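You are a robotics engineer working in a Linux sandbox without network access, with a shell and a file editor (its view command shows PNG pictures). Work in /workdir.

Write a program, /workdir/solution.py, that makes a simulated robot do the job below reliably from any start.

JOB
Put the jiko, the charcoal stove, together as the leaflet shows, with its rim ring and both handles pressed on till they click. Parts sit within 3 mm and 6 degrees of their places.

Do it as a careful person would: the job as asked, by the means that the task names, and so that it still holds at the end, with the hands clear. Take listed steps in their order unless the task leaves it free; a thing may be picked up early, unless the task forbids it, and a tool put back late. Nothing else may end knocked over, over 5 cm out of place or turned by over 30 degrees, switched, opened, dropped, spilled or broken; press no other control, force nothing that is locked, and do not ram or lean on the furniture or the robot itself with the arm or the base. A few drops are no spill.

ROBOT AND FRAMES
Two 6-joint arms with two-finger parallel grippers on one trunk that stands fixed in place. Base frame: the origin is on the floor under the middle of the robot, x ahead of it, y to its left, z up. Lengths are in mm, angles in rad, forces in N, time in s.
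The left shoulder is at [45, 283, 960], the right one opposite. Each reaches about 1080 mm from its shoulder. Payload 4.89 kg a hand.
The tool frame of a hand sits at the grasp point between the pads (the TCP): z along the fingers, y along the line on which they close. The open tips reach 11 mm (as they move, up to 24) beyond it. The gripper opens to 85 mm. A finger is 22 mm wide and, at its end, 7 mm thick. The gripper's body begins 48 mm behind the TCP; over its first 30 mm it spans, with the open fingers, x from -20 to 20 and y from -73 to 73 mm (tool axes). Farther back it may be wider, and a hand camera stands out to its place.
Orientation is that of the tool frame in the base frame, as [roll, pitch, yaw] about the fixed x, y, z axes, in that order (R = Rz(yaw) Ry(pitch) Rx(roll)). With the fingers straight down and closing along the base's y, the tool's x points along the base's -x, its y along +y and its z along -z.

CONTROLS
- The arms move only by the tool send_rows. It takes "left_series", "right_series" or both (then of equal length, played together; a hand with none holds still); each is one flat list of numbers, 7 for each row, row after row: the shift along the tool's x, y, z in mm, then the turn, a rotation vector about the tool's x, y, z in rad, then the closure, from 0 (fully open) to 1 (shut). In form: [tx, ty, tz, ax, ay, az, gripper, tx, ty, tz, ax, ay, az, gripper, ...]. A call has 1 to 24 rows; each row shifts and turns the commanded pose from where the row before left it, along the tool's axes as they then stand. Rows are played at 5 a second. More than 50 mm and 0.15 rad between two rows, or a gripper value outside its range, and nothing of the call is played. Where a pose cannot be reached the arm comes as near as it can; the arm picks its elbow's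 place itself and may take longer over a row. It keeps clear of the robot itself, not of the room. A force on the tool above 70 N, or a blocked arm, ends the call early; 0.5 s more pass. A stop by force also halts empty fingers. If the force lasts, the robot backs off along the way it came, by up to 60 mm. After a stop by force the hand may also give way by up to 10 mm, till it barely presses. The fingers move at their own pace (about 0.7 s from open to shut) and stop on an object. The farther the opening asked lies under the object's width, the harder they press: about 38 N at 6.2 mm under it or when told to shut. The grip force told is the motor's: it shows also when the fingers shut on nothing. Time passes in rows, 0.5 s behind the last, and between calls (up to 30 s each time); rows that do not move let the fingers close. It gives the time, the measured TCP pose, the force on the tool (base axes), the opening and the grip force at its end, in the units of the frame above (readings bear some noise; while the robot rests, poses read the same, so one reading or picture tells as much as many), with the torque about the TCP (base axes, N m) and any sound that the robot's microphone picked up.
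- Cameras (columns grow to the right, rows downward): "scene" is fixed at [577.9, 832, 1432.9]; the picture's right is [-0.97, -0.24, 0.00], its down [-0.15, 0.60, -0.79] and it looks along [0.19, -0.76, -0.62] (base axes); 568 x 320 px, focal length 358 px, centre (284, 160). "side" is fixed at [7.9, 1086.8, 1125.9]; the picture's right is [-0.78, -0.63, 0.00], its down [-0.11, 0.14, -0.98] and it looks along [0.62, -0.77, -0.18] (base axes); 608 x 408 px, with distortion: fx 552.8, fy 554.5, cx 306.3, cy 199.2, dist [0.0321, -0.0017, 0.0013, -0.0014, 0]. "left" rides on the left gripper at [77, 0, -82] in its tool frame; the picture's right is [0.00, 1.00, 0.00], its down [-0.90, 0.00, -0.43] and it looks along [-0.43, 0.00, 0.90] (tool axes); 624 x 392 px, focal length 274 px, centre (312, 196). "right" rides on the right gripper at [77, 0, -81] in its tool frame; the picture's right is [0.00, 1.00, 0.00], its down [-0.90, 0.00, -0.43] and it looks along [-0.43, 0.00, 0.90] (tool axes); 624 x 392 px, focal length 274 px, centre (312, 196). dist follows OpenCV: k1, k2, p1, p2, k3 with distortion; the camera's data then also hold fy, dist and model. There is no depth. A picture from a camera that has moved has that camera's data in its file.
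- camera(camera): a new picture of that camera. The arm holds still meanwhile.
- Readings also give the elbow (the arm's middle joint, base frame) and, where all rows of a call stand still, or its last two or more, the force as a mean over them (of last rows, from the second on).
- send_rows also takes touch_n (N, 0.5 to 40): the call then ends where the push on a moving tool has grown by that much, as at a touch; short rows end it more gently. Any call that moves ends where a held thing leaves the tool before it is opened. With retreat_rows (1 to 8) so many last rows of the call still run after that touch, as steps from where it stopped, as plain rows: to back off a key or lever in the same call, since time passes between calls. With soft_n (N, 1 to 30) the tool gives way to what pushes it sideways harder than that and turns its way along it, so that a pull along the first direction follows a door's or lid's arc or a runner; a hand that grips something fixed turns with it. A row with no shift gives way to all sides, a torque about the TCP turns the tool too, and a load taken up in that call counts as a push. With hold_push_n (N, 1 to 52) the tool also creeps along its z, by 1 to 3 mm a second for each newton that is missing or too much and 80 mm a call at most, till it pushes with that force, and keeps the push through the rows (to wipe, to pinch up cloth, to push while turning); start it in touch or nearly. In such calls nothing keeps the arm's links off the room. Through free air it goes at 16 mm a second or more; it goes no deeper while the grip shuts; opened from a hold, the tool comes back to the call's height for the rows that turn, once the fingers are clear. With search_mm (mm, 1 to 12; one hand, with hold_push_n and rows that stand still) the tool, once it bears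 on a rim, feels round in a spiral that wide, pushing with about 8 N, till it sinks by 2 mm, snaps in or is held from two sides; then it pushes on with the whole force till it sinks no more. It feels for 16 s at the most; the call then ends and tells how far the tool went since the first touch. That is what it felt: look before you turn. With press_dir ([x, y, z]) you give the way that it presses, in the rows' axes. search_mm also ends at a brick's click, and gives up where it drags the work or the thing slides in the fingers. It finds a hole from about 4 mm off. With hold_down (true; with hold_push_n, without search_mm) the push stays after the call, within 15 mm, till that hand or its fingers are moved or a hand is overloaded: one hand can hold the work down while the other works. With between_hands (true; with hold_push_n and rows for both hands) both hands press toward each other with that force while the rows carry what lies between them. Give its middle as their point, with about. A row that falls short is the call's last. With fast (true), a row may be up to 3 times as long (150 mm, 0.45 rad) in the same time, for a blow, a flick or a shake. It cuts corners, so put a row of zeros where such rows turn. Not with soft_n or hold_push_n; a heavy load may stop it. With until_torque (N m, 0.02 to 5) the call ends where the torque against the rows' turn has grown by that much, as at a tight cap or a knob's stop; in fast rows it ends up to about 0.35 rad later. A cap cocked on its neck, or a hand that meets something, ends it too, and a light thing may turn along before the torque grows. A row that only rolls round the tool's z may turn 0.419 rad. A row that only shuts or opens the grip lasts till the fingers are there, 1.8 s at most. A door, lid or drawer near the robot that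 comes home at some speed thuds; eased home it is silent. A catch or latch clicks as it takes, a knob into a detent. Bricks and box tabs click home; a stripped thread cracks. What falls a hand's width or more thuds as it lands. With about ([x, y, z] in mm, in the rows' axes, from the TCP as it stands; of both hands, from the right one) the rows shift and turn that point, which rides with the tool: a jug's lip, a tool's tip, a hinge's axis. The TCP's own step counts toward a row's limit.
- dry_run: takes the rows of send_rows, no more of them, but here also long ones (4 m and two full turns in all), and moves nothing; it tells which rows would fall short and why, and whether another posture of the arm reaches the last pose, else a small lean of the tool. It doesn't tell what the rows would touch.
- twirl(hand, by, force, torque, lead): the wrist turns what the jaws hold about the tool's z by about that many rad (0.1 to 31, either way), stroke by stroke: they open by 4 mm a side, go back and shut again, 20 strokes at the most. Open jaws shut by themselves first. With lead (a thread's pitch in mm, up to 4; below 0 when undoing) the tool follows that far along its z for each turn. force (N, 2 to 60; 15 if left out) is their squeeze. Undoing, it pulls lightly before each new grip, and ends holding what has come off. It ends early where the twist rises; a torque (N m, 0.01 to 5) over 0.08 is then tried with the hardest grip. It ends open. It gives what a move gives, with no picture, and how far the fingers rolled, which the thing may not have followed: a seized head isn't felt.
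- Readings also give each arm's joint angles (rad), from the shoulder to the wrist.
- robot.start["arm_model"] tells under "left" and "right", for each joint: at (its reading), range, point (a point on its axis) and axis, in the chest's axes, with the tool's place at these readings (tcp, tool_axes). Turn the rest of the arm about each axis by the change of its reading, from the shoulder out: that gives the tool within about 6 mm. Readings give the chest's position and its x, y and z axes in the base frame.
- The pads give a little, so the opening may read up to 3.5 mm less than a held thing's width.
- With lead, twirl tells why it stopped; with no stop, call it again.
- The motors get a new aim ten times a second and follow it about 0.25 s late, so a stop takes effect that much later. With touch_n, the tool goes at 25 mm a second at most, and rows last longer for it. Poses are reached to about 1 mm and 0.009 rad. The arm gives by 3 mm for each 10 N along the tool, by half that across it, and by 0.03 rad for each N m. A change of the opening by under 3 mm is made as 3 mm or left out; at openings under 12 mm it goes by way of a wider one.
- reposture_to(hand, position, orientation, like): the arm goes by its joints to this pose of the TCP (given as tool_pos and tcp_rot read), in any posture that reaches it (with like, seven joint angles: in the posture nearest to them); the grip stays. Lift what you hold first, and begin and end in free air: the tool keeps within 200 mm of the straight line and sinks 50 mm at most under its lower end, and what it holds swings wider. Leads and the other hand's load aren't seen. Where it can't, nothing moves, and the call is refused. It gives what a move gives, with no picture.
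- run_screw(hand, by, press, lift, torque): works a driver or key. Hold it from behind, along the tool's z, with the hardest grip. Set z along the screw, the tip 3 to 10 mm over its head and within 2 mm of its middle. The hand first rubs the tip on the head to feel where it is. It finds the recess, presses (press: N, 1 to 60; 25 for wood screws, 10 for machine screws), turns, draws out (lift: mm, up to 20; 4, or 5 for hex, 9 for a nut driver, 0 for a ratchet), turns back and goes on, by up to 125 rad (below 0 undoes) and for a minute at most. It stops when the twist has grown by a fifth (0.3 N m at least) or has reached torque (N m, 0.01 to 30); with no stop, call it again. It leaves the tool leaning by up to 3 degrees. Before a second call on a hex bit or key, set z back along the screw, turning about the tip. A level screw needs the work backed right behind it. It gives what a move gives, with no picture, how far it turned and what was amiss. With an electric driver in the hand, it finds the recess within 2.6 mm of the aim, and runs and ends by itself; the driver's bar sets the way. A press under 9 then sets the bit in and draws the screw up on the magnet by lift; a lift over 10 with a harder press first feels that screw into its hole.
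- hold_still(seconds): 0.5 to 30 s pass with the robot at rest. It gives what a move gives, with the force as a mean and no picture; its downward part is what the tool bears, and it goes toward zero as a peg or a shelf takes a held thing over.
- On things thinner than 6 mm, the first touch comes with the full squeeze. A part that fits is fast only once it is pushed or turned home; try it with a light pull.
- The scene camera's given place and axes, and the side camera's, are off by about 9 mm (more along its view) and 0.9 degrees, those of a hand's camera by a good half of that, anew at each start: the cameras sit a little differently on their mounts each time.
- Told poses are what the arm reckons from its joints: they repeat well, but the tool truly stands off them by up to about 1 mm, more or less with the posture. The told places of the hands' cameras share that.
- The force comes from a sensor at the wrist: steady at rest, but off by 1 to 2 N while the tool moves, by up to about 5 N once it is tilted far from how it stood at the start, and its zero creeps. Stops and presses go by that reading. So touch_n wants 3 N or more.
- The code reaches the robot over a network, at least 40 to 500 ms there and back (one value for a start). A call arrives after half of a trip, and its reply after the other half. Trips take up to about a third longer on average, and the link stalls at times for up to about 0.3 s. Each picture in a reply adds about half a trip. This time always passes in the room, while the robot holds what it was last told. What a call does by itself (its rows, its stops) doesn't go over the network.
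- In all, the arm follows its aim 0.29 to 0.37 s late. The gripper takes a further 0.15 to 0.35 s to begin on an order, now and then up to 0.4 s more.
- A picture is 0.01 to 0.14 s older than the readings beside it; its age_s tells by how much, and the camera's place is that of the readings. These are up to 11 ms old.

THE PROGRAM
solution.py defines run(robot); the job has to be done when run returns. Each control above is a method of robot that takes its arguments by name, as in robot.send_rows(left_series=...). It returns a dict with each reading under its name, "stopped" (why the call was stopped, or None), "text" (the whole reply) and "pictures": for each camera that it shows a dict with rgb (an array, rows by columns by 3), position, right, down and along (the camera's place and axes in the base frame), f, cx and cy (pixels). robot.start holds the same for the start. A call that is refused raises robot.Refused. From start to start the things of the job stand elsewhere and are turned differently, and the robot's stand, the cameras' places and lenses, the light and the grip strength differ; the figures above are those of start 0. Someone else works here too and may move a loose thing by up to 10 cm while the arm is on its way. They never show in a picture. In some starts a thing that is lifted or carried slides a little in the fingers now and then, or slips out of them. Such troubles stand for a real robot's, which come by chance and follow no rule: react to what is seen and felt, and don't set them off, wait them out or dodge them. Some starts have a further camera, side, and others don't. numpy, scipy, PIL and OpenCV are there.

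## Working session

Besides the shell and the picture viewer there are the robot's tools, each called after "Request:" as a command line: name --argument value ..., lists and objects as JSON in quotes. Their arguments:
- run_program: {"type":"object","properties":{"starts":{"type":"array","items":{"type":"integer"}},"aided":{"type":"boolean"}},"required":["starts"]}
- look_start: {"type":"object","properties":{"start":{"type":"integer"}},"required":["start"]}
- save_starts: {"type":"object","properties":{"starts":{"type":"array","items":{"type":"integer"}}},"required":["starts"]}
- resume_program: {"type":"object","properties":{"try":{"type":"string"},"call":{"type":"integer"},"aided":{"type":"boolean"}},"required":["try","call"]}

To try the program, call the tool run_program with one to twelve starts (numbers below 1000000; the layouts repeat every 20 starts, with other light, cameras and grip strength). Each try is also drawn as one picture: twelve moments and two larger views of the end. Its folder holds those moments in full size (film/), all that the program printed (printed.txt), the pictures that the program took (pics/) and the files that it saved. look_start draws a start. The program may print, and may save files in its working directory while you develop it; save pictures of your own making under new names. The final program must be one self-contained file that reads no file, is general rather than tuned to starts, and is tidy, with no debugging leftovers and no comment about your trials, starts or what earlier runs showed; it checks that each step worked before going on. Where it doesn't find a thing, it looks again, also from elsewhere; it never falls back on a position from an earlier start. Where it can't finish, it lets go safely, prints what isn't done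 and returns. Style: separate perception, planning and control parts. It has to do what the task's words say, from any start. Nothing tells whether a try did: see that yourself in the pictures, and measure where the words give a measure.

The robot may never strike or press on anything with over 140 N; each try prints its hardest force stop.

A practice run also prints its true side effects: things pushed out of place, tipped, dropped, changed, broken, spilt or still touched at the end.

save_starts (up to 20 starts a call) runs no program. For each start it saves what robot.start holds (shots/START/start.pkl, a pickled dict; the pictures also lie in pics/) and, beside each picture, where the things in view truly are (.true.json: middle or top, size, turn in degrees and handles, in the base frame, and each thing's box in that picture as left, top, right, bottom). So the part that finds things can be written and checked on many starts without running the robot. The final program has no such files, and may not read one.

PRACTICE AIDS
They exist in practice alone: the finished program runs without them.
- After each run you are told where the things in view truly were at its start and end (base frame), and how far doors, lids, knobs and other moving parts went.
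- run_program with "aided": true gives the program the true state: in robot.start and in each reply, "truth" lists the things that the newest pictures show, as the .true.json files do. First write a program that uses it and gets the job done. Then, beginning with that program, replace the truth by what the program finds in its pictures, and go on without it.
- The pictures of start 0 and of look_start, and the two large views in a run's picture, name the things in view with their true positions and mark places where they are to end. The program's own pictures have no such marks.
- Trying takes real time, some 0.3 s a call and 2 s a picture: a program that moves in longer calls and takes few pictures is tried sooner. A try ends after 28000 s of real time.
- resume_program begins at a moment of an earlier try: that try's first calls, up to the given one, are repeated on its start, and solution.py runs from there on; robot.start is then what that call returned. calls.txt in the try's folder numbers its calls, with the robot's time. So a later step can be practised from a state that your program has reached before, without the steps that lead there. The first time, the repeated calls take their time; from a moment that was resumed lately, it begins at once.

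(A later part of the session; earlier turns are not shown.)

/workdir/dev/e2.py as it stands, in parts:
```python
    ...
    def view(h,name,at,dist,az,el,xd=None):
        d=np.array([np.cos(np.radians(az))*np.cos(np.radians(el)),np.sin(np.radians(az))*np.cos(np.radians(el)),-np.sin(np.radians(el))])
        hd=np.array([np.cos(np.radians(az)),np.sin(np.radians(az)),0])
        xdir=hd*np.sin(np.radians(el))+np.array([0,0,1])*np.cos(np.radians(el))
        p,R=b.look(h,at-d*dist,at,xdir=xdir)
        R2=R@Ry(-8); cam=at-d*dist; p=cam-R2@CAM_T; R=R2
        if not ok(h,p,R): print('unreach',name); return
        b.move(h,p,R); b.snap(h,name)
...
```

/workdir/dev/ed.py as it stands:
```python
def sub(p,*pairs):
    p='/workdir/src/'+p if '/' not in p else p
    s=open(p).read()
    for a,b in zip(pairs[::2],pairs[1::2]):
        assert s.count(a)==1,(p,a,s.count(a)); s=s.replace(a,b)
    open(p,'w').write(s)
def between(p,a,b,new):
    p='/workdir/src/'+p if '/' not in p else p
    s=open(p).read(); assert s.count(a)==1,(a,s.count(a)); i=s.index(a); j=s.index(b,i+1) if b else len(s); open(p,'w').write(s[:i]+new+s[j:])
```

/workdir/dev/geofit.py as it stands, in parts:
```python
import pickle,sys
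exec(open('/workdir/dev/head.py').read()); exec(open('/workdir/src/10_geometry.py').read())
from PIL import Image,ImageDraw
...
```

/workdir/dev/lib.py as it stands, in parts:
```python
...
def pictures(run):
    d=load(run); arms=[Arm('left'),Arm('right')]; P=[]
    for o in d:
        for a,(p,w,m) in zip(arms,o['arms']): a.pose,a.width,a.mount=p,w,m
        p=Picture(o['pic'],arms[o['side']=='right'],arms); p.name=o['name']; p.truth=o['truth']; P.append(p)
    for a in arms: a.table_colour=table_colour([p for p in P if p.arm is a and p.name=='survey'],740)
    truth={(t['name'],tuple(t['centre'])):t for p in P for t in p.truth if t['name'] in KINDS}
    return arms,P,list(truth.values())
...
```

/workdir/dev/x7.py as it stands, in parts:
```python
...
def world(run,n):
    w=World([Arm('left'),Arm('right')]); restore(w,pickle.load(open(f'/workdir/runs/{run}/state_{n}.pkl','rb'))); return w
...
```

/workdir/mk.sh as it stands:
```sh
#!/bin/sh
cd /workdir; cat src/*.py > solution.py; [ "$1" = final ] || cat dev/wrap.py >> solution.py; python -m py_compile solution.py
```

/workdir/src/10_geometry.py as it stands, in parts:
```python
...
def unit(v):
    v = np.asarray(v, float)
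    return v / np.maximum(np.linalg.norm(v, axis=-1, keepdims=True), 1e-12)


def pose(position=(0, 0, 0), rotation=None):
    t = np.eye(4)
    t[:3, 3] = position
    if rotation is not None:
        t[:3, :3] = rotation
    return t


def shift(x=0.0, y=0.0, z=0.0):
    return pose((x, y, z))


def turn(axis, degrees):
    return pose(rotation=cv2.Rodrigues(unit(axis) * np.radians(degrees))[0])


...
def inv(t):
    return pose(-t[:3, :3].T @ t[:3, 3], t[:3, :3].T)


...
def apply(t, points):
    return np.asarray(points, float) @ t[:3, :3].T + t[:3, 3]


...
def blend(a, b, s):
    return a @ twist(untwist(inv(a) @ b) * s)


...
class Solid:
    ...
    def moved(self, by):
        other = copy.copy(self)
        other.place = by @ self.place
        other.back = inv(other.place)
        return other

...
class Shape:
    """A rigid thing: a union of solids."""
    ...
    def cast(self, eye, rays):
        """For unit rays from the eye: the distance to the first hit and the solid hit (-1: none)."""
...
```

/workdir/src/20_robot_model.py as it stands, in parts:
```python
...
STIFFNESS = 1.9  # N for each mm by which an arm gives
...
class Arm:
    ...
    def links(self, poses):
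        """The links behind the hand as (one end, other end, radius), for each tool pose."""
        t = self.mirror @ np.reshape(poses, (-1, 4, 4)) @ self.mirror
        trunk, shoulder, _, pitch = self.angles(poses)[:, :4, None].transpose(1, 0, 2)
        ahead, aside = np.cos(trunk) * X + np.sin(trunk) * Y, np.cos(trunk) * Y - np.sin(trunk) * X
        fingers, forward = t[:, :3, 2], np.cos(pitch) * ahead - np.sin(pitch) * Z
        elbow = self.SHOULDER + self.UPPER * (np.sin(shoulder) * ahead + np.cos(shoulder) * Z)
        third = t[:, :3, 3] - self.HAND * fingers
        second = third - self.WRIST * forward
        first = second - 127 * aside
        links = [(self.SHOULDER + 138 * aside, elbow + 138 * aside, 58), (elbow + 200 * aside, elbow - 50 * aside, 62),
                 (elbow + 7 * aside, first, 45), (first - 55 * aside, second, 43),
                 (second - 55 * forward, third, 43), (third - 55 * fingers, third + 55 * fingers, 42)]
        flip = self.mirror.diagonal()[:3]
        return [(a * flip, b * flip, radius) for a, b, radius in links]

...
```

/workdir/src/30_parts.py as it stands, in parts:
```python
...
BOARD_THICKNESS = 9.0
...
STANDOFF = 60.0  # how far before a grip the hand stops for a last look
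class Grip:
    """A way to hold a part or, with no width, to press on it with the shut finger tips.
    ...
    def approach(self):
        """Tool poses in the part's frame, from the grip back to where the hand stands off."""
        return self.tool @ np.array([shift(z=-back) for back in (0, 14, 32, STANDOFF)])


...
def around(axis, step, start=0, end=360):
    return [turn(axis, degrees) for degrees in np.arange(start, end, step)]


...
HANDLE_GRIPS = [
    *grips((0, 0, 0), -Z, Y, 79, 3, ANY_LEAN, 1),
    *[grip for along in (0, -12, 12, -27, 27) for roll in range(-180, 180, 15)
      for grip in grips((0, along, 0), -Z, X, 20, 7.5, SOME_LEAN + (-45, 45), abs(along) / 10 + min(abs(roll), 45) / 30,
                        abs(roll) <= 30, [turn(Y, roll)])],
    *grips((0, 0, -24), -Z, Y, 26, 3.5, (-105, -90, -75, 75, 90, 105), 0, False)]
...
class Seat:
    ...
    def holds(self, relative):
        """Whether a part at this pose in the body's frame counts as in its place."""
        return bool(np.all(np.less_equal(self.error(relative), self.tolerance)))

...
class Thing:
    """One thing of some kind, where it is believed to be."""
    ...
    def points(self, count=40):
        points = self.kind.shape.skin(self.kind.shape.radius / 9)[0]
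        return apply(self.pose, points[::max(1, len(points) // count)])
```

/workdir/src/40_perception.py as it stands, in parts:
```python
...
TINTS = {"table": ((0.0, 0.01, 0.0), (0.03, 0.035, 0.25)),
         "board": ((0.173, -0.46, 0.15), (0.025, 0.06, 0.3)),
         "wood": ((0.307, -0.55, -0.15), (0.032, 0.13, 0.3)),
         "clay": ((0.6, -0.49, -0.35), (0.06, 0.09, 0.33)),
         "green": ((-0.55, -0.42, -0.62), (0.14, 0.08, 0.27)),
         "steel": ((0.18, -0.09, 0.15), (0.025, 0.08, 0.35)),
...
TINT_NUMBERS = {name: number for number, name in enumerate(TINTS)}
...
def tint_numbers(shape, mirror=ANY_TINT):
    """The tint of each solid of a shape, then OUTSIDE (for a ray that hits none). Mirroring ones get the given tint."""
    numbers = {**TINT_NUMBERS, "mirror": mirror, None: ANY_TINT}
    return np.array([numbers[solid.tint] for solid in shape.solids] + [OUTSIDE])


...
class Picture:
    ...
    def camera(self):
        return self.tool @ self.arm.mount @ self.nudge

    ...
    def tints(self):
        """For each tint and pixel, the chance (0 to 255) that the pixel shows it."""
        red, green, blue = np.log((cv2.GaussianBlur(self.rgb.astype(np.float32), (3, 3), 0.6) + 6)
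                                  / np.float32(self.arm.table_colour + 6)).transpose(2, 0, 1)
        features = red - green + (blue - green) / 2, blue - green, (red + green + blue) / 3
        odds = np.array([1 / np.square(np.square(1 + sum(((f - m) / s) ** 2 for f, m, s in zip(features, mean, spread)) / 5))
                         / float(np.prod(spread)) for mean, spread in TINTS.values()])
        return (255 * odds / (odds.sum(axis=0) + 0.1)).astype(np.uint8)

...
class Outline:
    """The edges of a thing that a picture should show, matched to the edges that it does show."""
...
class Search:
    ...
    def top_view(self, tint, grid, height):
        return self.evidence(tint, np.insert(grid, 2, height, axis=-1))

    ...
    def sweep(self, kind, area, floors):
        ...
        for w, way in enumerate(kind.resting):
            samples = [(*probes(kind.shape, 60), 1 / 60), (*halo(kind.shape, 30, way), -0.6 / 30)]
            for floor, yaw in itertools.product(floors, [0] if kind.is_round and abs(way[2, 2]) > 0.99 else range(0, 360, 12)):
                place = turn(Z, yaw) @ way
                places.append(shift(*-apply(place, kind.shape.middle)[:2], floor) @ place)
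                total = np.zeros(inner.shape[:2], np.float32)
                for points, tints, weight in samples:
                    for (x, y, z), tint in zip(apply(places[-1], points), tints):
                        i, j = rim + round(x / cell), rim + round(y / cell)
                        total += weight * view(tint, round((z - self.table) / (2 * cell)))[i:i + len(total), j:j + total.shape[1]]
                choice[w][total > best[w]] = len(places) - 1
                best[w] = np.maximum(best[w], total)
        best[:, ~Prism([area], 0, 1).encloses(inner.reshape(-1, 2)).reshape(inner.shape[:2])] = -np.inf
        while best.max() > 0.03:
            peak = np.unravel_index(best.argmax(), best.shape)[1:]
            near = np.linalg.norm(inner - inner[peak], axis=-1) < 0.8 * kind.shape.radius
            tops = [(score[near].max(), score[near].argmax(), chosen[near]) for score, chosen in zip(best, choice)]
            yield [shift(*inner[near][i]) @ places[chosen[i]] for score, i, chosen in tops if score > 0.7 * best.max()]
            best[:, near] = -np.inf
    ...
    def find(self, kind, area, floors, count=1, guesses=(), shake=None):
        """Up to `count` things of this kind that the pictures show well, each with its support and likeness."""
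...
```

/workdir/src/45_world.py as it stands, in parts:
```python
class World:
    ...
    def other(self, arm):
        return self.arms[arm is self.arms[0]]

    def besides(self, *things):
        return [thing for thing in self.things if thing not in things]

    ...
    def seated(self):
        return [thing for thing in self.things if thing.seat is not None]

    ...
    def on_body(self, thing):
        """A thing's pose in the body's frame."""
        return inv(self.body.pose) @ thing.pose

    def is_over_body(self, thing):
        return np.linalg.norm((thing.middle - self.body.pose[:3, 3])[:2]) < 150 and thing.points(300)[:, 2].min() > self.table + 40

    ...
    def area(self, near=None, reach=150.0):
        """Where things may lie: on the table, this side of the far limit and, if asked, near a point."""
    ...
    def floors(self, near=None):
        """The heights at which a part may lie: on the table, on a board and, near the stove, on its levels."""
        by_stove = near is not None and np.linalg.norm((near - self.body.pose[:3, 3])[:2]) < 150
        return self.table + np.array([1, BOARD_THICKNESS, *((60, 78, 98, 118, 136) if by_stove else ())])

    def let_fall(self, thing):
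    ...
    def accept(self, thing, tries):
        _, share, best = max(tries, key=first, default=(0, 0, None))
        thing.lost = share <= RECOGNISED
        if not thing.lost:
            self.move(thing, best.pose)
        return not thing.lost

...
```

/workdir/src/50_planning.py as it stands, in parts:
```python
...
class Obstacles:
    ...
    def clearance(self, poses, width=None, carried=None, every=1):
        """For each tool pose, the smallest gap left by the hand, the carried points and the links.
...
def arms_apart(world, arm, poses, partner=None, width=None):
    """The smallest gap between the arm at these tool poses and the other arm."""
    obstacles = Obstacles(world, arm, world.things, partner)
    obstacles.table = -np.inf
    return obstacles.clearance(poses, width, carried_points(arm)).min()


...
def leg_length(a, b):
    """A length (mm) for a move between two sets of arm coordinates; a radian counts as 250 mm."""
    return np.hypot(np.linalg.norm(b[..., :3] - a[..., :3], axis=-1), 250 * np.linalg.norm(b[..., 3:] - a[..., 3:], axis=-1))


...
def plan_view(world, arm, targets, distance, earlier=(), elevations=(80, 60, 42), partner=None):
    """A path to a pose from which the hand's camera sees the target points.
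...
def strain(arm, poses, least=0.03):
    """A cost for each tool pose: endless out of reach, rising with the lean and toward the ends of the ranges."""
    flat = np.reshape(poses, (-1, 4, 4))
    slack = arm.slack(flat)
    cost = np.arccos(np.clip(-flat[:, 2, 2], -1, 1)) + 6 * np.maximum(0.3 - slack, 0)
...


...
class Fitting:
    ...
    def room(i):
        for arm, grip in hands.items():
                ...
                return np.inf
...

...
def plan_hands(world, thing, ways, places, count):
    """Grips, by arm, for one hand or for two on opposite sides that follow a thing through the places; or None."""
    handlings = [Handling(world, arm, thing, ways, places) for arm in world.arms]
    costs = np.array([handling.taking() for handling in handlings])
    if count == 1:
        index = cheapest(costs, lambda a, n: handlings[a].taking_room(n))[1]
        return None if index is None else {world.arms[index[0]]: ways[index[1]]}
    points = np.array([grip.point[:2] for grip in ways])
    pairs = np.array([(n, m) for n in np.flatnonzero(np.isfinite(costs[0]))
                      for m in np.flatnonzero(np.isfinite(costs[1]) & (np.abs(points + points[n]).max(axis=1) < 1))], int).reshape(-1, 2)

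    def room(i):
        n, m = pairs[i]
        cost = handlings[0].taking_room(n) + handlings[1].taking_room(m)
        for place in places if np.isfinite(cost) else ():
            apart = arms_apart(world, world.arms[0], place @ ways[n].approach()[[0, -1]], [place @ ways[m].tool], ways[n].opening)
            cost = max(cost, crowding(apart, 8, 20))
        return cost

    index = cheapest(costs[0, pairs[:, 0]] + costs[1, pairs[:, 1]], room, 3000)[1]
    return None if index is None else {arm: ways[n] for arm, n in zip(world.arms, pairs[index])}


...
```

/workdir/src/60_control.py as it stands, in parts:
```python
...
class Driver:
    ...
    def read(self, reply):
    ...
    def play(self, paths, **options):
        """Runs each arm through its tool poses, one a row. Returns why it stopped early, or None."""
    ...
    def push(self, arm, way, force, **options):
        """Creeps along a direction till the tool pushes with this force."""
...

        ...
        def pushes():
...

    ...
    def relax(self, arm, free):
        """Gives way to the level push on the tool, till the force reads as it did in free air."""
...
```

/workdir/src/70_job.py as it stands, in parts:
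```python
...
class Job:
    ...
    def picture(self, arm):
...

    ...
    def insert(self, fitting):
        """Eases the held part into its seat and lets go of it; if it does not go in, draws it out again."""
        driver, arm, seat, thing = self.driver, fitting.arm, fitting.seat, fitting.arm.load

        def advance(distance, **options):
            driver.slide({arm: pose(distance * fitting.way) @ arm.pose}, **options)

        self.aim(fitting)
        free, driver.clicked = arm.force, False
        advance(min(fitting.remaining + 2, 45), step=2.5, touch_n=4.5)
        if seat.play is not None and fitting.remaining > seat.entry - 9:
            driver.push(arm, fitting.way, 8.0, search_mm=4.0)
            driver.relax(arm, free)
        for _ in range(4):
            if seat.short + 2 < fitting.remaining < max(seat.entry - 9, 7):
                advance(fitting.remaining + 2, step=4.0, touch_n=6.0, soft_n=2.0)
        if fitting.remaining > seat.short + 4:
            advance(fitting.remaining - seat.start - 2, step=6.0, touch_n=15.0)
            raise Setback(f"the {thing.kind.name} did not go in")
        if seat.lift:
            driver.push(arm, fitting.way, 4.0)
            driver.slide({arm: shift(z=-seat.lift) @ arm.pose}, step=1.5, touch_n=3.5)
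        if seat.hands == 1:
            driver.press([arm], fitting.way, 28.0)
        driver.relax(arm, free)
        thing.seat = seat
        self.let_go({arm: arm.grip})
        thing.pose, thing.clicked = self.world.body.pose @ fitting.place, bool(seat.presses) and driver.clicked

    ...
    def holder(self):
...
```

```bash
cd /workdir && cp -r src bak/src_018 && cat > /tmp/e.py <<'E'
exec(open('dev/ed.py').read())
sub('70_job.py','''        if seat.play is not None and fitting.remaining > seat.entry - 9:
            driver.push(arm, fitting.way, 8.0, search_mm=4.0)
            driver.relax(arm, free)
''','''        for feeling in ({}, {"search_mm": 4.0}):  # held up at the opening: a plain push first, then feeling round for it
            if seat.play is not None and fitting.remaining > seat.entry - 9:
                driver.push(arm, fitting.way, 7.0, **feeling)
                driver.relax(arm, free)
''')
E
python /tmp/e.py && ./mk.sh && ls runs/018_start268/state_* runs/018_start270/state_* runs/018_start264/state_*
```

```text
runs/018_start264/state_104.pkl
runs/018_start264/state_117.pkl
runs/018_start264/state_139.pkl
runs/018_start264/state_154.pkl
runs/018_start264/state_174.pkl
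runs/018_start264/state_187.pkl
runs/018_start264/state_236.pkl
runs/018_start264/state_249.pkl
runs/018_start264/state_26.pkl
runs/018_start264/state_275.pkl
runs/018_start264/state_289.pkl
runs/018_start264/state_311.pkl
runs/018_start264/state_326.pkl
runs/018_start264/state_349.pkl
runs/018_start264/state_363.pkl
runs/018_start264/state_392.pkl
runs/018_start264/state_406.pkl
runs/018_start264/state_422.pkl
runs/018_start264/state_46.pkl
runs/018_start264/state_58.pkl
runs/018_start264/state_61.pkl
runs/018_start264/state_74.pkl
runs/018_start268/state_101.pkl
runs/018_start268/state_123.pkl
runs/018_start268/state_137.pkl
runs/018_start268/state_139.pkl
runs/018_start268/state_153.pkl
runs/018_start268/state_178.pkl
runs/018_start268/state_194.pkl
runs/018_start268/state_240.pkl
runs/018_start268/state_254.pkl
runs/018_start268/state_26.pkl
runs/018_start268/state_280.pkl
runs/018_start268/state_293.pkl
runs/018_start268/state_312.pkl
runs/018_start268/state_328.pkl
runs/018_start268/state_354.pkl
runs/018_start268/state_367.pkl
runs/018_start268/state_399.pkl
runs/018_start268/state_414.pkl
runs/018_start268/state_429.pkl
runs/018_start268/state_45.pkl
runs/018_start268/state_59.pkl
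runs/018_start268/state_87.pkl
runs/018_start270/state_122.pkl
runs/018_start270/state_137.pkl
runs/018_start270/state_158.pkl
runs/018_start270/state_173.pkl
runs/018_start270/state_216.pkl
runs/018_start270/state_229.pkl
runs/018_start270/state_258.pkl
runs/018_start270/state_26.pkl
runs/018_start270/state_271.pkl
runs/018_start270/state_296.pkl
runs/018_start270/state_310.pkl
runs/018_start270/state_333.pkl
runs/018_start270/state_348.pkl
runs/018_start270/state_378.pkl
runs/018_start270/state_393.pkl
runs/018_start270/state_406.pkl
runs/018_start270/state_44.pkl
runs/018_start270/state_58.pkl
runs/018_start270/state_86.pkl
runs/018_start270/state_99.pkl
```

Request:
resume_program --try "018_start268" --call 254 --aided true

```text
start 268: the program ran to its end; ended at 1058 s after 239 calls; force stops 0; side effects: none; picture: runs/019_start268/film.png
truly, at the start (base frame, mm): jiko body middle [877.0, -9.0, 799.0], turned 2.0 degrees; ash pan middle [867.0, -442.0, 768.0], turned -97.0 degrees; clay liner middle [886.0, -298.0, 786.0], turned -97.0 degrees; iron grate middle [741.0, -251.0, 764.0], turned -97.0 degrees; pot rest middle [697.0, 370.0, 781.0], turned -83.0 degrees; pot rest middle [708.0, 284.0, 781.0], turned -83.0 degrees; pot rest middle [719.0, 198.0, 781.0], turned -83.0 degrees; rim ring middle [868.0, 386.0, 763.0], turned 62.0 degrees; wooden handle middle [724.0, -354.0, 782.0], turned -97.0 degrees; wooden handle middle [728.0, -468.0, 753.0], turned 90.0 degrees; rim board middle [827.0, 303.0, 756.0], turned -83.0 degrees
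truly, at the end (base frame, mm): jiko body middle [863.0, 2.0, 799.0], turned -89.0 degrees; ash pan middle [804.0, 1.0, 765.0], turned -90.0 degrees; clay liner middle [856.0, 2.0, 837.0], turned -70.0 degrees; iron grate middle [856.0, 2.0, 827.0], turned -74.0 degrees; pot rest middle [815.0, -72.0, 861.0], turned -119.0 degrees; pot rest middle [814.0, 75.0, 861.0], turned 120.0 degrees; pot rest middle [941.0, 4.0, 861.0], turned -2.0 degrees; rim ring middle [857.0, 2.0, 864.0], turned 22.0 degrees; wooden handle middle [858.0, -126.0, 844.0], turned -90.0 degrees; wooden handle middle [855.0, 130.0, 844.0], turned 91.0 degrees
resumed from /workdir/runs/018_start268/state_254.pkl
```

```bash
cd /workdir && grep -B2 -A4 " push 7.0" runs/019*/log.txt | cut -c1-230 | sed 's/ cpu *[0-9]*\]/]/'; python dev/fin.py 019
```

```text
[ 19   596s]     aimed [960.2   8.  916.8] remaining 23.0
[ 20   598s]        stopped in row 4 (left hand): TOUCH | heard None l [959.9   7.9 915.2] F[-1.6  0.3  1. ] w8.0
[ 20   598s]   push 7.0 remaining 21.4
[ 21   599s]     pushed: remaining 21.4 [959.7   7.9 915.2] [-2.3  0.5  5.2]
[ 21   599s]   push 7.0 remaining 21.4
[ 22   604s]        stopped in row 2 (left hand): it sank and bears again, or is held from two sides; the commanded pose is now the measured one | heard None l [958.2   5.6 895.8] F[-0.9  0.9  2. ] w8.0
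[ 22   604s]     pushed: remaining 2.0 [958.2   5.6 895.8] [-0.9  0.9  2. ]
[ 22   604s]   let_go l [958.2   5.6 895.8] F[-0.9  0.9  2. ] w8.0 remaining 2.0
[ 25   612s]   check 
--
[131   815s]     aimed [ 856.3 -129.7  905.5] remaining 26.4
[132   817s]        stopped in row 6 (right hand): TOUCH | heard None r [ 857.4 -130.1  897.8] F[-0.3 -0.9  1.5] w19.5
[132   817s]   push 7.0 remaining 18.7
[133   818s]     pushed: remaining 17.2 [ 857.4 -130.1  896.3] [ 0.5 -2.2  2.9]
[133   818s]   push 7.0 remaining 17.2
[134   839s]     pushed: remaining 0.8 [ 856.7 -130.   879.9] [5.5 3.1 6.2]
[136   841s]   press 
[139   845s]        None | heard snap r [ 857.7 -130.5  878.4] F[ 1.3  1.6 17.6] w19.5
[141   848s]     clicked True
019_start268   pan(0.0,0.9,0|0) line(-0.1,-0.5,0|0) grat(-0.1,-0.5,0|0) ring(-0.1,0.5,0|0) rest(-0.4,-0.3,0|0) rest(-0.2,1.2,0|0) rest(-0.6,-0.5,0|0) hand(-0.3,-0.8,0|0) hand(0.1,0.7,0|0)
```

```bash
cd /workdir && cp bak/src_018/* src/ && cat > /tmp/e.py <<'E'
exec(open('dev/ed.py').read())
sub('20_robot_model.py','''        third = t[:, :3, 3] - self.HAND * fingers
        second = third - self.WRIST * forward
        first = second - 127 * aside
        links = [(self.SHOULDER + 138 * aside, elbow + 138 * aside, 58), (elbow + 200 * aside, elbow - 50 * aside, 62),
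                 (elbow + 7 * aside, first, 45), (first - 55 * aside, second, 43),
                 (second - 55 * forward, third, 43), (third - 55 * fingers, third + 55 * fingers, 42)]
''','''        wrist3 = t[:, :3, 3] - self.HAND * fingers
        wrist2 = wrist3 - self.WRIST * forward
        wrist1 = wrist2 - 127 * aside
        links = [(self.SHOULDER + 138 * aside, elbow + 138 * aside, 58), (elbow + 200 * aside, elbow - 50 * aside, 62),
                 (elbow + 7 * aside, wrist1, 45), (wrist1 - 55 * aside, wrist2, 43),
                 (wrist2 - 55 * forward, wrist3, 43), (wrist3 - 55 * fingers, wrist3 + 55 * fingers, 42)]
''')
sub('40_perception.py','''        odds = np.array([1 / np.square(np.square(1 + sum(((f - m) / s) ** 2 for f, m, s in zip(features, mean, spread)) / 5))
                         / float(np.prod(spread)) for mean, spread in TINTS.values()])
''','''        odds = np.array([1 / np.square(np.square(1 + sum(((f - m) / w) ** 2 for f, m, w in zip(features, means, widths)) / 5))
                         / float(np.prod(widths)) for means, widths in TINTS.values()])
''')
E
python /tmp/e.py && ./mk.sh final && wc solution.py && (python -m pyflakes solution.py; python -m pycodestyle --max-line-length=140 solution.py) 2>&1 | head; awk 'length>125{c++} END{print c}' solution.py; awk 'length>130{print FILENAME": "FNR": "length}' solution.py; grep -n "^$" solution.py | awk -F: '{if($1==p+1)c++; else c=1; if(c>=3)print "3 blanks at",$1; p=$1}'; grep -n "^# ===" -B3 solution.py | grep -v "====" | head -60; grep -n "print\|open(" solution.py
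```

```text
  2305  14478 120087 solution.py
python3.13: No module named pyflakes
python3.13: No module named pycodestyle
31
solution.py: 644: 132
solution.py: 868: 135
solution.py: 887: 133
solution.py: 1050: 132
solution.py: 1122: 132
solution.py: 1204: 131
solution.py: 1234: 139
solution.py: 1364: 140
solution.py: 1573: 135
solution.py: 1671: 133
solution.py: 1704: 137
solution.py: 1777: 141
solution.py: 1781: 133
solution.py: 2135: 136
3 blanks at 362
25-    """An attempt did not work out; the step may be tried again."""
26-
27-
29-# Geometry: poses (4 x 4 matrices, mm) and solids
--
360-
361-
362-
364-# The robot: shape of a hand, kinematics of an arm
--
505-        return [(hand_shape(round(self.width if width is None else width)), tool), (Shape(*rods), np.eye(4))]
506-
507-
509-# The parts: their shapes, their places on the stove and the ways to grip them
--
727-        return apply(self.pose, points[::max(1, len(points) // count)])
728-
729-
731-# Perception: colours, searching for a thing, fitting its edges
--
1342-            self.move(thing, measured.pose)
1343-
1344-
1346-# Planning: free paths, viewpoints, grips and hand-overs
--
1782-    return next(filter(None, (plan_route(obstacles, goal, 8.0) for goal in itertools.islice(free, 0, 40, 10))), None)
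1783-
1784-
1786-# Control: the only part that talks to the robot
--
1897-                self.slide({arm: pose(push / (3 * STIFFNESS)) @ arm.pose})
1898-
1899-
1901-# The job
2298:                print(f"Not done: {', '.join(name for name, _ in steps[number:])}. Last setback: {trouble}.")
```

```bash
cd /workdir && awk 'length>124{print FILENAME": "FNR": "$0}' src/*.py; python - <<'E'
# unused names check
import ast,re,collections
src=open('/workdir/solution.py').read(); t=ast.parse(src)
names=collections.Counter()
for n in ast.walk(t):
    if isinstance(n,ast.Name) and isinstance(n.ctx,ast.Load): names[n.id]+=1
    if isinstance(n,ast.Attribute) and isinstance(n.ctx,ast.Load): names[n.attr]+=1
for n in ast.walk(t):
    if isinstance(n,(ast.FunctionDef,ast.ClassDef)) and not names[n.name] and not n.name.startswith('__'): print('unused def',n.name)
    if isinstance(n,ast.Name) and isinstance(n.ctx,ast.Store) and not names[n.id] and n.id!='_': print('unused name',n.id,n.lineno)
    if isinstance(n,ast.Attribute) and isinstance(n.ctx,ast.Store) and not names[n.attr]: print('unused attr',n.attr,n.lineno)
    if isinstance(n,ast.FunctionDef):
        used={m.id for m in ast.walk(n) if isinstance(m,ast.Name)}
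        for a in n.args.args:
            if a.arg not in used and a.arg!='self': print('unused arg',n.name,a.arg)
    if isinstance(n,(ast.Import,ast.ImportFrom)):
        for a in n.names:
            if not names[(a.asname or a.name)]: print('unused import',a.name)
E
```

```text
src/30_parts.py: 67:     return [Grip(place @ contact @ turn(Y, lean) @ turn(Z, flip), width, beyond, cost + min(abs(lean), 60) / 40, for_seating)
src/30_parts.py: 137: HANDLE = Kind("handle", HANDLE_SHAPE, [turn(X, 54), *(turn(Y, a) for a in (0, 35, 81, 100))], HANDLE_GRIPS, turns=around(Y, 15, 15))
src/40_perception.py: 67:         odds = np.array([1 / np.square(np.square(1 + sum(((f - m) / w) ** 2 for f, m, w in zip(features, means, widths)) / 5))
src/40_perception.py: 123:         self.sides = [tint_numbers(shape)[shape.cast(eye, unit(self.points + way * aside[keep] - eye))[1]] for way in (-1.2, 1.2)]
src/40_perception.py: 139:         slope, contrast = (np.linalg.norm(p[:, 4:-2] - p[:, 2:-4], axis=2) for p in (profile, 255 * np.maximum(profile, 1e-4) ** 0.23))
src/40_perception.py: 158:         return np.hstack([local, np.cross(self.points - self.thing.kind.shape.middle, local)]), -np.hstack([pull, np.cross(q, pull)])
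src/40_perception.py: 164:         score = np.minimum(contrast, 28) * (0.25 + agreement) * np.exp(-(steps / reach) ** 2) * (here > before) * (here >= after)
src/40_perception.py: 262:     """Some of the usable points of the skin, their normals and their tints; even small patches of a tint get a good share."""
src/40_perception.py: 321:         tinted = cv2.morphologyEx(np.uint8(self.top_view(TINT_NUMBERS[tint], grid, height) > 0.45), cv2.MORPH_OPEN, np.ones((3, 3)))
src/40_perception.py: 345:         xs, ys = (np.arange(low - rim * cell, high + rim * cell, cell) for low, high in zip(area.min(axis=0), area.max(axis=0)))
src/40_perception.py: 353:             for floor, yaw in itertools.product(floors, [0] if kind.is_round and abs(way[2, 2]) > 0.99 else range(0, 360, 12)):
src/40_perception.py: 360:                         total += weight * view(tint, round((z - self.table) / (2 * cell)))[i:i + len(total), j:j + total.shape[1]]
src/40_perception.py: 393:         outlines = [o for o in (Outline(picture, Thing(kind, place), self.known) for picture in self.pictures) if len(o.points) > 3]
src/40_perception.py: 422:         """Judges these poses and those near them with the best colours, then the twins of the best. Gives the best of all."""
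src/45_world.py: 33:         return np.linalg.norm((thing.middle - self.body.pose[:3, 3])[:2]) < 150 and thing.points(300)[:, 2].min() > self.table + 40
src/45_world.py: 39:         return Shape(*[solid.moved(self.on_body(part)) for part in (thing, *self.seated()) for solid in part.kind.shape.solids])
src/45_world.py: 63:             if any(other.kind.shape.distance(apply(inv(other.pose), points - (drop + 2) * Z)).min() < -1 for other in self.besides(thing)):
src/45_world.py: 129:         return self.accept(self.body, search.find(kind, self.area(self.body.middle), [self.table], guesses=[[self.body.pose]]))
src/50_planning.py: 20:         self.placed = [(shape, inv(place), extra) for group, extra in ((things, 0.0), (limbs, 6.0), (loads, 0.0)) for shape, place in group]
src/50_planning.py: 60:     return np.hypot(np.linalg.norm(b[..., :3] - a[..., :3], axis=-1), 250 * np.linalg.norm(b[..., 3:] - a[..., 3:], axis=-1))
src/50_planning.py: 90:         needed = np.minimum(np.minimum(room[0] + 0.1 * leg_length(line, start), room[1] + 0.1 * leg_length(line, end)), margin)
src/50_planning.py: 229:         return strain(self.arm, np.concatenate([poses, poses[1:] @ shift(z=-STANDOFF)]), self.least_slack).max(axis=0) + travel + unfit
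src/50_planning.py: 327:     spots = itertools.product(world.top.low[0] + np.array([110, 190]), range(-360, 361, 90), world.table + np.array([130, 200, 280]))
src/50_planning.py: 360:                       for m in np.flatnonzero(np.isfinite(costs[1]) & (np.abs(points + points[n]).max(axis=1) < 1))], int).reshape(-1, 2)
src/50_planning.py: 366:             apart = arms_apart(world, world.arms[0], place @ ways[n].approach()[[0, -1]], [place @ ways[m].tool], ways[n].opening)
src/50_planning.py: 433:     moves = np.array(list(itertools.product(range(-300, 301, 30), range(-600, 601, 30), [world.table + 25 - lowest], (0, -45, 45, -90, 90))))
src/50_planning.py: 437:     free = (poses[i] for i in np.argsort(costs)[:np.isfinite(costs).sum()] if obstacles.clearance(poses[i], carried=carried)[0] > 14)
src/60_control.py: 66:         paths = {arm: [blend(arm.pose, goal, min(i + 1, count) / count) for i in range(count + 1)] for arm, goal in goals.items()}
src/60_control.py: 90:         self.play({arm: [arm.pose] * 2}, hold_push_n=force, press_dir=[float(v) for v in arm.pose[:3, :3].T @ way], **options)
src/60_control.py: 104:             goals = {arm: pose(-way * (push - 2) / (2 * STIFFNESS)) @ arm.pose for arm, push in pushes().items() if push > 6}
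src/70_job.py: 86:         targets = apply(world.body.pose @ seat.poses[0], seat.tip + np.outer(seat.start + np.array([-10, 0, 15, 35]), -seat.way))
src/70_job.py: 87:         earlier = [unit(targets[0] - camera[:3, 3]) for camera in [p.camera for p in pictures] or [holder.pose @ holder.mount]]
src/70_job.py: 89:         path = plan_view(world, arm, targets, 140 + 0.6 * seat.kind.shape.radius, earlier, elevations, [holder.pose, *poses])
src/70_job.py: 101:         """A loose part for this seat, measured from close by, and the pictures of it. One that lies on the stove comes first."""
src/70_job.py: 236:             self.driver.play({arm: [shift(z=lift) @ place @ hold for lift, place in zip(lifts, stages)] for arm, hold in holds.items()})
unused arg edges eye
```

```bash
cd /workdir && cat > /tmp/e.py <<'E'
exec(open('dev/ed.py').read())
sub('30_parts.py',
'''    return [Grip(place @ contact @ turn(Y, lean) @ turn(Z, flip), width, beyond, cost + min(abs(lean), 60) / 40, for_seating)
            for place in places for lean in leans for flip in (0, 180)]
''','''    return [Grip(place @ contact @ turn(Y, lean) @ turn(Z, flip), width, beyond, cost + min(abs(lean), 60) / 40,
                 for_seating) for place in places for lean in leans for flip in (0, 180)]
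''',
''' HANDLE_GRIPS, turns=around(Y, 15, 15))
''',''' HANDLE_GRIPS,
              turns=around(Y, 15, 15))
''')
sub('40_perception.py',
'''        odds = np.array([1 / np.square(np.square(1 + sum(((f - m) / w) ** 2 for f, m, w in zip(features, means, widths)) / 5))
                         / float(np.prod(widths)) for means, widths in TINTS.values()])
        return (255 * odds / (odds.sum(axis=0) + 0.1)).astype(np.uint8)
''','''        odds = []
        for means, widths in TINTS.values():
            misfit = sum(((feature - mean) / width) ** 2 for feature, mean, width in zip(features, means, widths))
            odds.append(1 / np.square(np.square(1 + misfit / 5)) / float(np.prod(widths)))
        odds = np.array(odds)
        return (255 * odds / (odds.sum(axis=0) + 0.1)).astype(np.uint8)
''',
'''        self.sides = [tint_numbers(shape)[shape.cast(eye, unit(self.points + way * aside[keep] - eye))[1]] for way in (-1.2, 1.2)]
''','''        self.sides = [tint_numbers(shape)[shape.cast(eye, unit(self.points + way * aside[keep] - eye))[1]]
                      for way in (-1.2, 1.2)]
''',
'''        slope, contrast = (np.linalg.norm(p[:, 4:-2] - p[:, 2:-4], axis=2) for p in (profile, 255 * np.maximum(profile, 1e-4) ** 0.23))
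''','''        shades = 255 * np.maximum(profile, 1e-4) ** 0.23
        slope, contrast = (np.linalg.norm(p[:, 4:-2] - p[:, 2:-4], axis=2) for p in (profile, shades))
''',
'''        return np.hstack([local, np.cross(self.points - self.thing.kind.shape.middle, local)]), -np.hstack([pull, np.cross(q, pull)])
''','''        levers = self.points - self.thing.kind.shape.middle
        return np.hstack([local, np.cross(levers, local)]), -np.hstack([pull, np.cross(q, pull)])
''',
'''        score = np.minimum(contrast, 28) * (0.25 + agreement) * np.exp(-(steps / reach) ** 2) * (here > before) * (here >= after)
''','''        is_peak = (here > before) & (here >= after)
        score = np.minimum(contrast, 28) * (0.25 + agreement) * np.exp(-(steps / reach) ** 2) * is_peak
''',
'''    """Some of the usable points of the skin, their normals and their tints; even small patches of a tint get a good share."""
''','''    """Some usable points of the skin, their normals and their tints; even small patches of a tint get a good share."""
''',
'''        tinted = cv2.morphologyEx(np.uint8(self.top_view(TINT_NUMBERS[tint], grid, height) > 0.45), cv2.MORPH_OPEN, np.ones((3, 3)))
''','''        tinted = np.uint8(self.top_view(TINT_NUMBERS[tint], grid, height) > 0.45)
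        tinted = cv2.morphologyEx(tinted, cv2.MORPH_OPEN, np.ones((3, 3)))
''',
'''        xs, ys = (np.arange(low - rim * cell, high + rim * cell, cell) for low, high in zip(area.min(axis=0), area.max(axis=0)))
''','''        xs, ys = (np.arange(along.min() - rim * cell, along.max() + rim * cell, cell) for along in area.T)
''',
'''            for floor, yaw in itertools.product(floors, [0] if kind.is_round and abs(way[2, 2]) > 0.99 else range(0, 360, 12)):
''','''            yaws = [0] if kind.is_round and abs(way[2, 2]) > 0.99 else range(0, 360, 12)
            for floor, yaw in itertools.product(floors, yaws):
''',
'''                        i, j = rim + round(x / cell), rim + round(y / cell)
                        total += weight * view(tint, round((z - self.table) / (2 * cell)))[i:i + len(total), j:j + total.shape[1]]
''','''                        i, j, level = rim + round(x / cell), rim + round(y / cell), round((z - self.table) / (2 * cell))
                        total += weight * view(tint, level)[i:i + len(total), j:j + total.shape[1]]
''',
'''        outlines = [o for o in (Outline(picture, Thing(kind, place), self.known) for picture in self.pictures) if len(o.points) > 3]
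''','''        outlines = [Outline(picture, Thing(kind, place), self.known) for picture in self.pictures]
        outlines = [outline for outline in outlines if len(outline.points) > 3]
''',
'''        """Judges these poses and those near them with the best colours, then the twins of the best. Gives the best of all."""
''','''        """Judges these poses, those near them with the best colours, and the twins of the best. Gives the best of all."""
''')
sub('45_world.py',
'''        return np.linalg.norm((thing.middle - self.body.pose[:3, 3])[:2]) < 150 and thing.points(300)[:, 2].min() > self.table + 40
''','''        return self.is_by_body(thing.middle) and thing.points(300)[:, 2].min() > self.table + 40
''',
'''    def is_over_body(self, thing):
''','''    def is_by_body(self, point):
        return np.linalg.norm((point - self.body.pose[:3, 3])[:2]) < 150

    def is_over_body(self, thing):
''',
'''        by_stove = near is not None and np.linalg.norm((near - self.body.pose[:3, 3])[:2]) < 150
        return self.table + np.array([1, BOARD_THICKNESS, *((60, 78, 98, 118, 136) if by_stove else ())])
''','''        levels = (60, 78, 98, 118, 136) if near is not None and self.is_by_body(near) else ()
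        return self.table + np.array([1, BOARD_THICKNESS, *levels])
''',
'''        return Shape(*[solid.moved(self.on_body(part)) for part in (thing, *self.seated()) for solid in part.kind.shape.solids])
''','''        parts = thing, *self.seated()
        return Shape(*[solid.moved(self.on_body(part)) for part in parts for solid in part.kind.shape.solids])
''',
'''            if any(other.kind.shape.distance(apply(inv(other.pose), points - (drop + 2) * Z)).min() < -1 for other in self.besides(thing)):
''','''            lower = points - (drop + 2) * Z
            if any(other.kind.shape.distance(apply(inv(other.pose), lower)).min() < -1 for other in self.besides(thing)):
''',
'''        return self.accept(self.body, search.find(kind, self.area(self.body.middle), [self.table], guesses=[[self.body.pose]]))
''','''        found = search.find(kind, self.area(self.body.middle), [self.table], guesses=[[self.body.pose]])
        return self.accept(self.body, found)
''')
sub('50_planning.py',
'''        self.placed = [(shape, inv(place), extra) for group, extra in ((things, 0.0), (limbs, 6.0), (loads, 0.0)) for shape, place in group]
''','''        self.placed = [(shape, inv(place), extra) for group, extra in ((things, 0.0), (limbs, 6.0), (loads, 0.0))
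                       for shape, place in group]
''',
'''    return np.hypot(np.linalg.norm(b[..., :3] - a[..., :3], axis=-1), 250 * np.linalg.norm(b[..., 3:] - a[..., 3:], axis=-1))
''','''    return np.linalg.norm((b - a) * [1, 1, 1, 250, 250, 250], axis=-1)
''',
'''        needed = np.minimum(np.minimum(room[0] + 0.1 * leg_length(line, start), room[1] + 0.1 * leg_length(line, end)), margin)
''','''        needed = np.minimum(room[0] + 0.1 * leg_length(line, start), room[1] + 0.1 * leg_length(line, end)).clip(max=margin)
''',
'''        return strain(self.arm, np.concatenate([poses, poses[1:] @ shift(z=-STANDOFF)]), self.least_slack).max(axis=0) + travel + unfit
''','''        poses = np.concatenate([poses, poses[1:] @ shift(z=-STANDOFF)])
        return strain(self.arm, poses, self.least_slack).max(axis=0) + travel + unfit
''',
'''    spots = itertools.product(world.top.low[0] + np.array([110, 190]), range(-360, 361, 90), world.table + np.array([130, 200, 280]))
''','''    spots = itertools.product(world.top.low[0] + np.array([110, 190]), range(-360, 361, 90),
                              world.table + np.array([130, 200, 280]))
''',
'''    pairs = np.array([(n, m) for n in np.flatnonzero(np.isfinite(costs[0]))
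                      for m in np.flatnonzero(np.isfinite(costs[1]) & (np.abs(points + points[n]).max(axis=1) < 1))], int).reshape(-1, 2)
''','''    opposite = cdist(points, -points, "chebyshev") < 1
    pairs = np.argwhere(opposite & np.isfinite(costs[0])[:, None] & np.isfinite(costs[1]))
''',
'''            apart = arms_apart(world, world.arms[0], place @ ways[n].approach()[[0, -1]], [place @ ways[m].tool], ways[n].opening)
''','''            poses = place @ ways[n].approach()[[0, -1]]
            apart = arms_apart(world, world.arms[0], poses, [place @ ways[m].tool], ways[n].opening)
''',
'''    moves = np.array(list(itertools.product(range(-300, 301, 30), range(-600, 601, 30), [world.table + 25 - lowest], (0, -45, 45, -90, 90))))
''','''    moves = np.array([(x, y, world.table + 25 - lowest, yaw)
                      for x in range(-300, 301, 30) for y in range(-600, 601, 30) for yaw in (0, -45, 45, -90, 90)])
''',
'''    free = (poses[i] for i in np.argsort(costs)[:np.isfinite(costs).sum()] if obstacles.clearance(poses[i], carried=carried)[0] > 14)
''','''    order = np.argsort(costs)[:np.isfinite(costs).sum()]
    free = (poses[i] for i in order if obstacles.clearance(poses[i], carried=carried)[0] > 14)
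''')
sub('60_control.py',
'''        paths = {arm: [blend(arm.pose, goal, min(i + 1, count) / count) for i in range(count + 1)] for arm, goal in goals.items()}
        return self.play(paths, **options)
''','''        shares = [min(row + 1, count) / count for row in range(count + 1)]
        return self.play({arm: [blend(arm.pose, goal, s) for s in shares] for arm, goal in goals.items()}, **options)
''',
'''        self.play({arm: [arm.pose] * 2}, hold_push_n=force, press_dir=[float(v) for v in arm.pose[:3, :3].T @ way], **options)
''','''        self.play({arm: [arm.pose] * 2}, hold_push_n=force, press_dir=(way @ arm.pose[:3, :3]).tolist(), **options)
''',
'''            goals = {arm: pose(-way * (push - 2) / (2 * STIFFNESS)) @ arm.pose for arm, push in pushes().items() if push > 6}
''','''            goals = {arm: pose(-way * (push - 2) / (2 * STIFFNESS)) @ arm.pose
                     for arm, push in pushes().items() if push > 6}
''')
sub('70_job.py',
'''        targets = apply(world.body.pose @ seat.poses[0], seat.tip + np.outer(seat.start + np.array([-10, 0, 15, 35]), -seat.way))
        earlier = [unit(targets[0] - camera[:3, 3]) for camera in [p.camera for p in pictures] or [holder.pose @ holder.mount]]
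        elevations = (70, 50, 30) if pictures else (50, 35, 20)
        path = plan_view(world, arm, targets, 140 + 0.6 * seat.kind.shape.radius, earlier, elevations, [holder.pose, *poses])
''','''        tips = seat.tip + np.outer(seat.start + np.array([-10, 0, 15, 35]), -seat.way)
        targets = apply(world.body.pose @ seat.poses[0], tips)
        cameras = [picture.camera for picture in pictures] or [holder.pose @ holder.mount]
        earlier = [unit(targets[0] - camera[:3, 3]) for camera in cameras]
        distance, elevations = 140 + 0.6 * seat.kind.shape.radius, (70, 50, 30) if pictures else (50, 35, 20)
        path = plan_view(world, arm, targets, distance, earlier, elevations, [holder.pose, *poses])
''',
'''        """A loose part for this seat, measured from close by, and the pictures of it. One that lies on the stove comes first."""
''','''        """A loose part for this seat, measured from close by, and its pictures. One that lies on the stove comes first."""
''',
'''            self.driver.play({arm: [shift(z=lift) @ place @ hold for lift, place in zip(lifts, stages)] for arm, hold in holds.items()})
''','''            course = np.array([shift(z=lift) @ place for lift, place in zip(lifts, stages)])
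            self.driver.play({arm: course @ hold for arm, hold in holds.items()})
''')
s=open('src/10_geometry.py').read().rstrip('\n')+'\n\n\n'; open('src/10_geometry.py','w').write(s)
E
python /tmp/e.py && ./mk.sh && awk 'length>125{print FILENAME": "FNR": "$0}' src/*.py; sed -n 1,60p dev/kin.py; cat dev/rp.py | head -50
```

```text
# kinematic stand-in with perfect perception: exercises planners and job logic
import sys,time,pickle,glob,json
src=''.join(open(f).read() for f in sorted(glob.glob('/workdir/src/*.py')))
exec(compile(src,'sol','exec'))
np.set_printoptions(precision=1,suppress=True,linewidth=200)
sys.path.insert(0,'/workdir/dev'); from lay import truth
KINDS={'jiko body':BODY,'ash pan':PAN,'clay liner':LINER,'iron grate':GRATE,'rim ring':RING,'pot rest':REST,'wooden handle':HANDLE,'liner board':BOARDS[0],'rim board':BOARDS[1]}
MID={'jiko body':(0,6.9,59),'ash pan':(0,51.5,19),'wooden handle':(0,0,-21)}
def mid(n): return np.array(MID.get(n,KINDS[n].shape.middle))
def things(n):
    out=[]
    for t in truth(n):
        if t['name'] in KINDS:
            R=turn(Z,t['yaw'])
            if t['name']=='wooden handle': R=R@turn(Y,t['tilt'])
            th=Thing(KINDS[t['name']],shift(*t['centre'])@R@shift(*-mid(t['name'])))
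            if th.kind is HANDLE: th.pose=shift(z=max(0,740-th.points(999)[:,2].min()))@th.pose
            out.append(th)
    return out
class Fake:
    class Refused(Exception): pass
    def __init__(s,n):
        s.start=pickle.load(open(f'/workdir/shots/{n}/start.pkl','rb')); s.st=dict(s.start); s.t=0; s.calls=0; s.pics=0; s.cl={'left':0,'right':0}; s.want={}
    def camera(s,camera): s.pics+=1; return dict(pictures=s.start['pictures'])
    def send_rows(s,**k):
        s.calls+=1; s.st=dict(s.st); s.st['heard']=[]
        for h in('left','right'):
            if h+'_series' in k:
                p=np.array(s.st[h+'_tool_pos']); R=Rotation.from_euler('xyz',s.st[h+'_tcp_rot']); rows=np.reshape(k[h+'_series'],(-1,7)); assert len(rows)<=24
                for r in rows:
                    assert np.linalg.norm(r[:3])<=50 and np.linalg.norm(r[3:6])<=.15,r
                    p=p+R.apply(r[:3]); R=R*Rotation.from_rotvec(r[3:6])
                s.st[h+'_tool_pos']=p; s.st[h+'_tcp_rot']=R.as_euler('xyz'); s.st[h+'_width']=85.3*(1-rows[-1,6]) if rows[-1,6]<1 else s.want.get(h,0)
        s.t+=len(rows)*.2+.8
        return s.st
def timed(name):
    f=globals()[name]
    def g(*a,**k):
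        t=time.process_time(); r=f(*a,**k); t=time.process_time()-t; CPU[name]=CPU.get(name,0)+t
        if r is None and name not in('plan_stand','plan_meeting','plan_handover'): print('      ',name,'-> None',f'{t:.1f}s')
        return r
    globals()[name]=g
CPU={}
for nm in 'plan_route plan_view plan_pick plan_seating plan_hands plan_stand plan_carry plan_handover plan_exit'.split(): timed(nm)
def desc(arm,T): q=arm.angles(T)[0]; return f"{arm.side[0]} {T[:3,3]} lean {angle_between(T[:3,2],-Z):.0f} slack {arm.slack(T)[0]:.2f}"
class KJob(Job):
    def picture(s,arm):
        s.driver.robot.pics+=1
        class P: camera=arm.pose@arm.mount
        return P
    def close_in(s,thing,hands,earlier=()):
        for a,g in hands.items():
            s.driver.robot.want[a.side]=g.width
            if V: print(f'   grip {thing.kind.name:10s} w{g.width:.0f} pt {g.point} ',desc(a,thing.pose@g.tool))
        Job.close_in(s,thing,hands,earlier)
    def insert(s,f):
        arm,seat,place=f.arm,f.seat,f.place
        T=s.world.body.pose@seat.before(seat.short)@place@arm.grip.tool
        if V: print(f'   seat {seat.kind.name:10s}',desc(arm,T),'room',Obstacles(s.world,arm,partner=()).clearance(T))
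        Job.insert(s,f)
# offline replay of logged perception calls
import sys,time,pickle,glob,json,os
exec(compile(''.join(open(f).read() for f in sorted(glob.glob('/workdir/src/*.py'))),'sol','exec'))
_w=open('/workdir/dev/wrap.py').read(); exec(_w[:_w.index('class Spy')])
_l=open('/workdir/dev/lib.py').read(); exec('from PIL import Image,ImageDraw\n'+_l[_l.index('def overlay'):_l.index('def calibrated')])
class Run:
    def __init__(s,name):
        s.dir=f'/workdir/runs/{name}'; d=pickle.load(open(s.dir+'/log.pkl','rb')); s.pics,s.log=d['pics'],d['log']
        fs=[f for f in sorted(glob.glob(s.dir+'/pics/*.png'),key=lambda f:int(os.path.basename(f).split('_')[0])) if not os.path.basename(f).startswith('000') and ('left' in f or 'right' in f)]
        s.files=fs[len(fs)-s.pics[-1]['n']:] if len(fs)>=s.pics[-1]['n'] else fs
    def picture(s,i,w):
        d=s.pics[i]; keep=[(a.pose,a.width) for a in w.arms]
        for a,(p,wd) in zip(w.arms,d['arms']): a.pose,a.width=p,wd
        p=Picture(dict(d['cam'],rgb=np.array(Image.open(s.files[d['n']-1]).convert('RGB'))),w.arms[d['side']=='right'],w.arms); p.id=i; p.truth=d['truth']
        for a,(q,wd) in zip(w.arms,keep): a.pose,a.width=q,wd
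        return p
    def load(s,e):
        w=World([Arm('left'),Arm('right')]); restore(w,copy.deepcopy(e['state'])); ps=[]
        def dec(x):
            if isinstance(x,tuple): 
                if x[0]=='pic': ps.append(s.picture(x[1],w)); return ps[-1]
                return w.things[x[1]] if x[0]=='thing' else ALLK[x[1]]
            return [dec(y) for y in x] if isinstance(x,list) else x
        a=dec(e['args']); D.truth=list({(t['name'],tuple(t['centre'])):t for p in ps for t in p.truth}.values())
        return w,a,ps
    def at(s,call,name=None,k=0): return [e for e in s.log if e['call']==call and name in(None,e['name'])][k]
    def after(s,e): return s.log[min([i for i,x in enumerate(s.log) if x is e][0]+1,len(s.log)-1)]
def truth_thing(kind,i=0):
    t=[t for t in D.truth if t['name']==NAMES[kind]][i]
    return Thing(kind,shift(*t['centre'])@turn(Z,t['yaw'])@shift(*-np.array(MID.get(kind,kind.shape.middle))))
def raw(p,c,size,S=2,gamma=.75): return overlay(p,[],S,(c,size),gamma)
```

```bash
cd /workdir && sed "s#/workdir/src/#/workdir/bak/src_018/#" dev/kin.py > dev/kin_old.py && sed "s#/workdir/src/#/workdir/bak/src_018/#" dev/rp.py > dev/rp_old.py && tail -25 dev/kin.py | cut -c1-200; (python dev/kin.py 5 10 > /tmp/new.txt 2>&1 &  python dev/kin_old.py 5 10 > /tmp/old.txt 2>&1; wait); diff /tmp/new.txt /tmp/old.txt | cut -c1-250; wc -l /tmp/new.txt; tail -5 /tmp/new.txt | cut -c1-250
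```

```text
        T=s.world.body.pose@seat.before(seat.short)@place@arm.grip.tool
        if V: print(f'   seat {seat.kind.name:10s}',desc(arm,T),'room',Obstacles(s.world,arm,partner=()).clearance(T))
        Job.insert(s,f)
    def watch(s,h,seat,poses,pics=()):
        Job.watch(s,h,seat,poses,pics); o=s.world.other(h); c=o.pose@o.mount; tip=apply(s.world.body.pose@seat.before(seat.entry)@seat.poses[0],seat.tip); a=unit(tip-c[:3,3]); b=unit(tip-(h.pose@h.mou
        if V: print(f'        watch d {np.linalg.norm(tip-c[:3,3]):.0f} off-axis {angle_between(a,c[:3,2]):.0f} elev {90-angle_between(a,-Z):.0f} between {angle_between(a,b):.0f}')
    def attempt(s,step,*a):
        try: return step(*a)
        except Setback as e: print('   SETBACK',e); return e
World.track=World.locate=lambda s,t,p:True
World.refine=World.look_for=lambda *a:None
Driver.press=lambda s,a,w,m:setattr(s,'clicked',True)
V=int(os.environ.get('V',0)) if (os:=__import__('os')) else 0
def setup(n,edit=None):
    def rs(s,p):
        s.things=things(n); s.body=next(t for t in s.things if t.kind is BODY); s.table=740.; s.far=max(1000,s.body.pose[0,3]+120)
        e=580 if min(t.pose[0,3] for t in s.things if t.kind in BOARDS)<800 else 632
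        s.top=Prism([rectangle(e,1300,-660,660)],-1,0); s.move(s.body,s.body.pose)
        if edit: edit(s)
    World.read_scene=rs
if __name__=='__main__':
  for n in map(int,sys.argv[1:]):
    if not any(t.kind in BOARDS for t in things(n)): continue
    print('layout',n); setup(n); CPU.clear(); f=Fake(n); j=KJob(f); j.run(); b=j.world.body.pose
    print(f'   t {f.t:.0f} calls {f.calls} pics {f.pics} body {b[:2,3]} {bearing(b[:3,0]):.0f} cpu',{k[5:]:round(v) for k,v in CPU.items()})
3c3
<    t 649 calls 230 pics 135 body [847.  40.] -90 cpu {'route': 2, 'stand': 0, 'hands': 1, 'carry': 0, 'view': 10, 'pick': 3, 'exit': 0, 'seating': 0, 'handover': 0}
---
>    t 649 calls 230 pics 135 body [847.  40.] -90 cpu {'route': 2, 'stand': 0, 'hands': 1, 'carry': 0, 'view': 10, 'pick': 4, 'exit': 0, 'seating': 0, 'handover': 0}
7 /tmp/new.txt
   t 649 calls 230 pics 135 body [847.  40.] -90 cpu {'route': 2, 'stand': 0, 'hands': 1, 'carry': 0, 'view': 10, 'pick': 3, 'exit': 0, 'seating': 0, 'handover': 0}
layout 10
       plan_route -> None 1.2s
       plan_seating -> None 0.0s
   t 622 calls 222 pics 135 body [795.  40.] -90 cpu {'route': 3, 'stand': 0, 'hands': 2, 'carry': 0, 'view': 12, 'pick': 4, 'exit': 0, 'seating': 0, 'handover': 0}
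```

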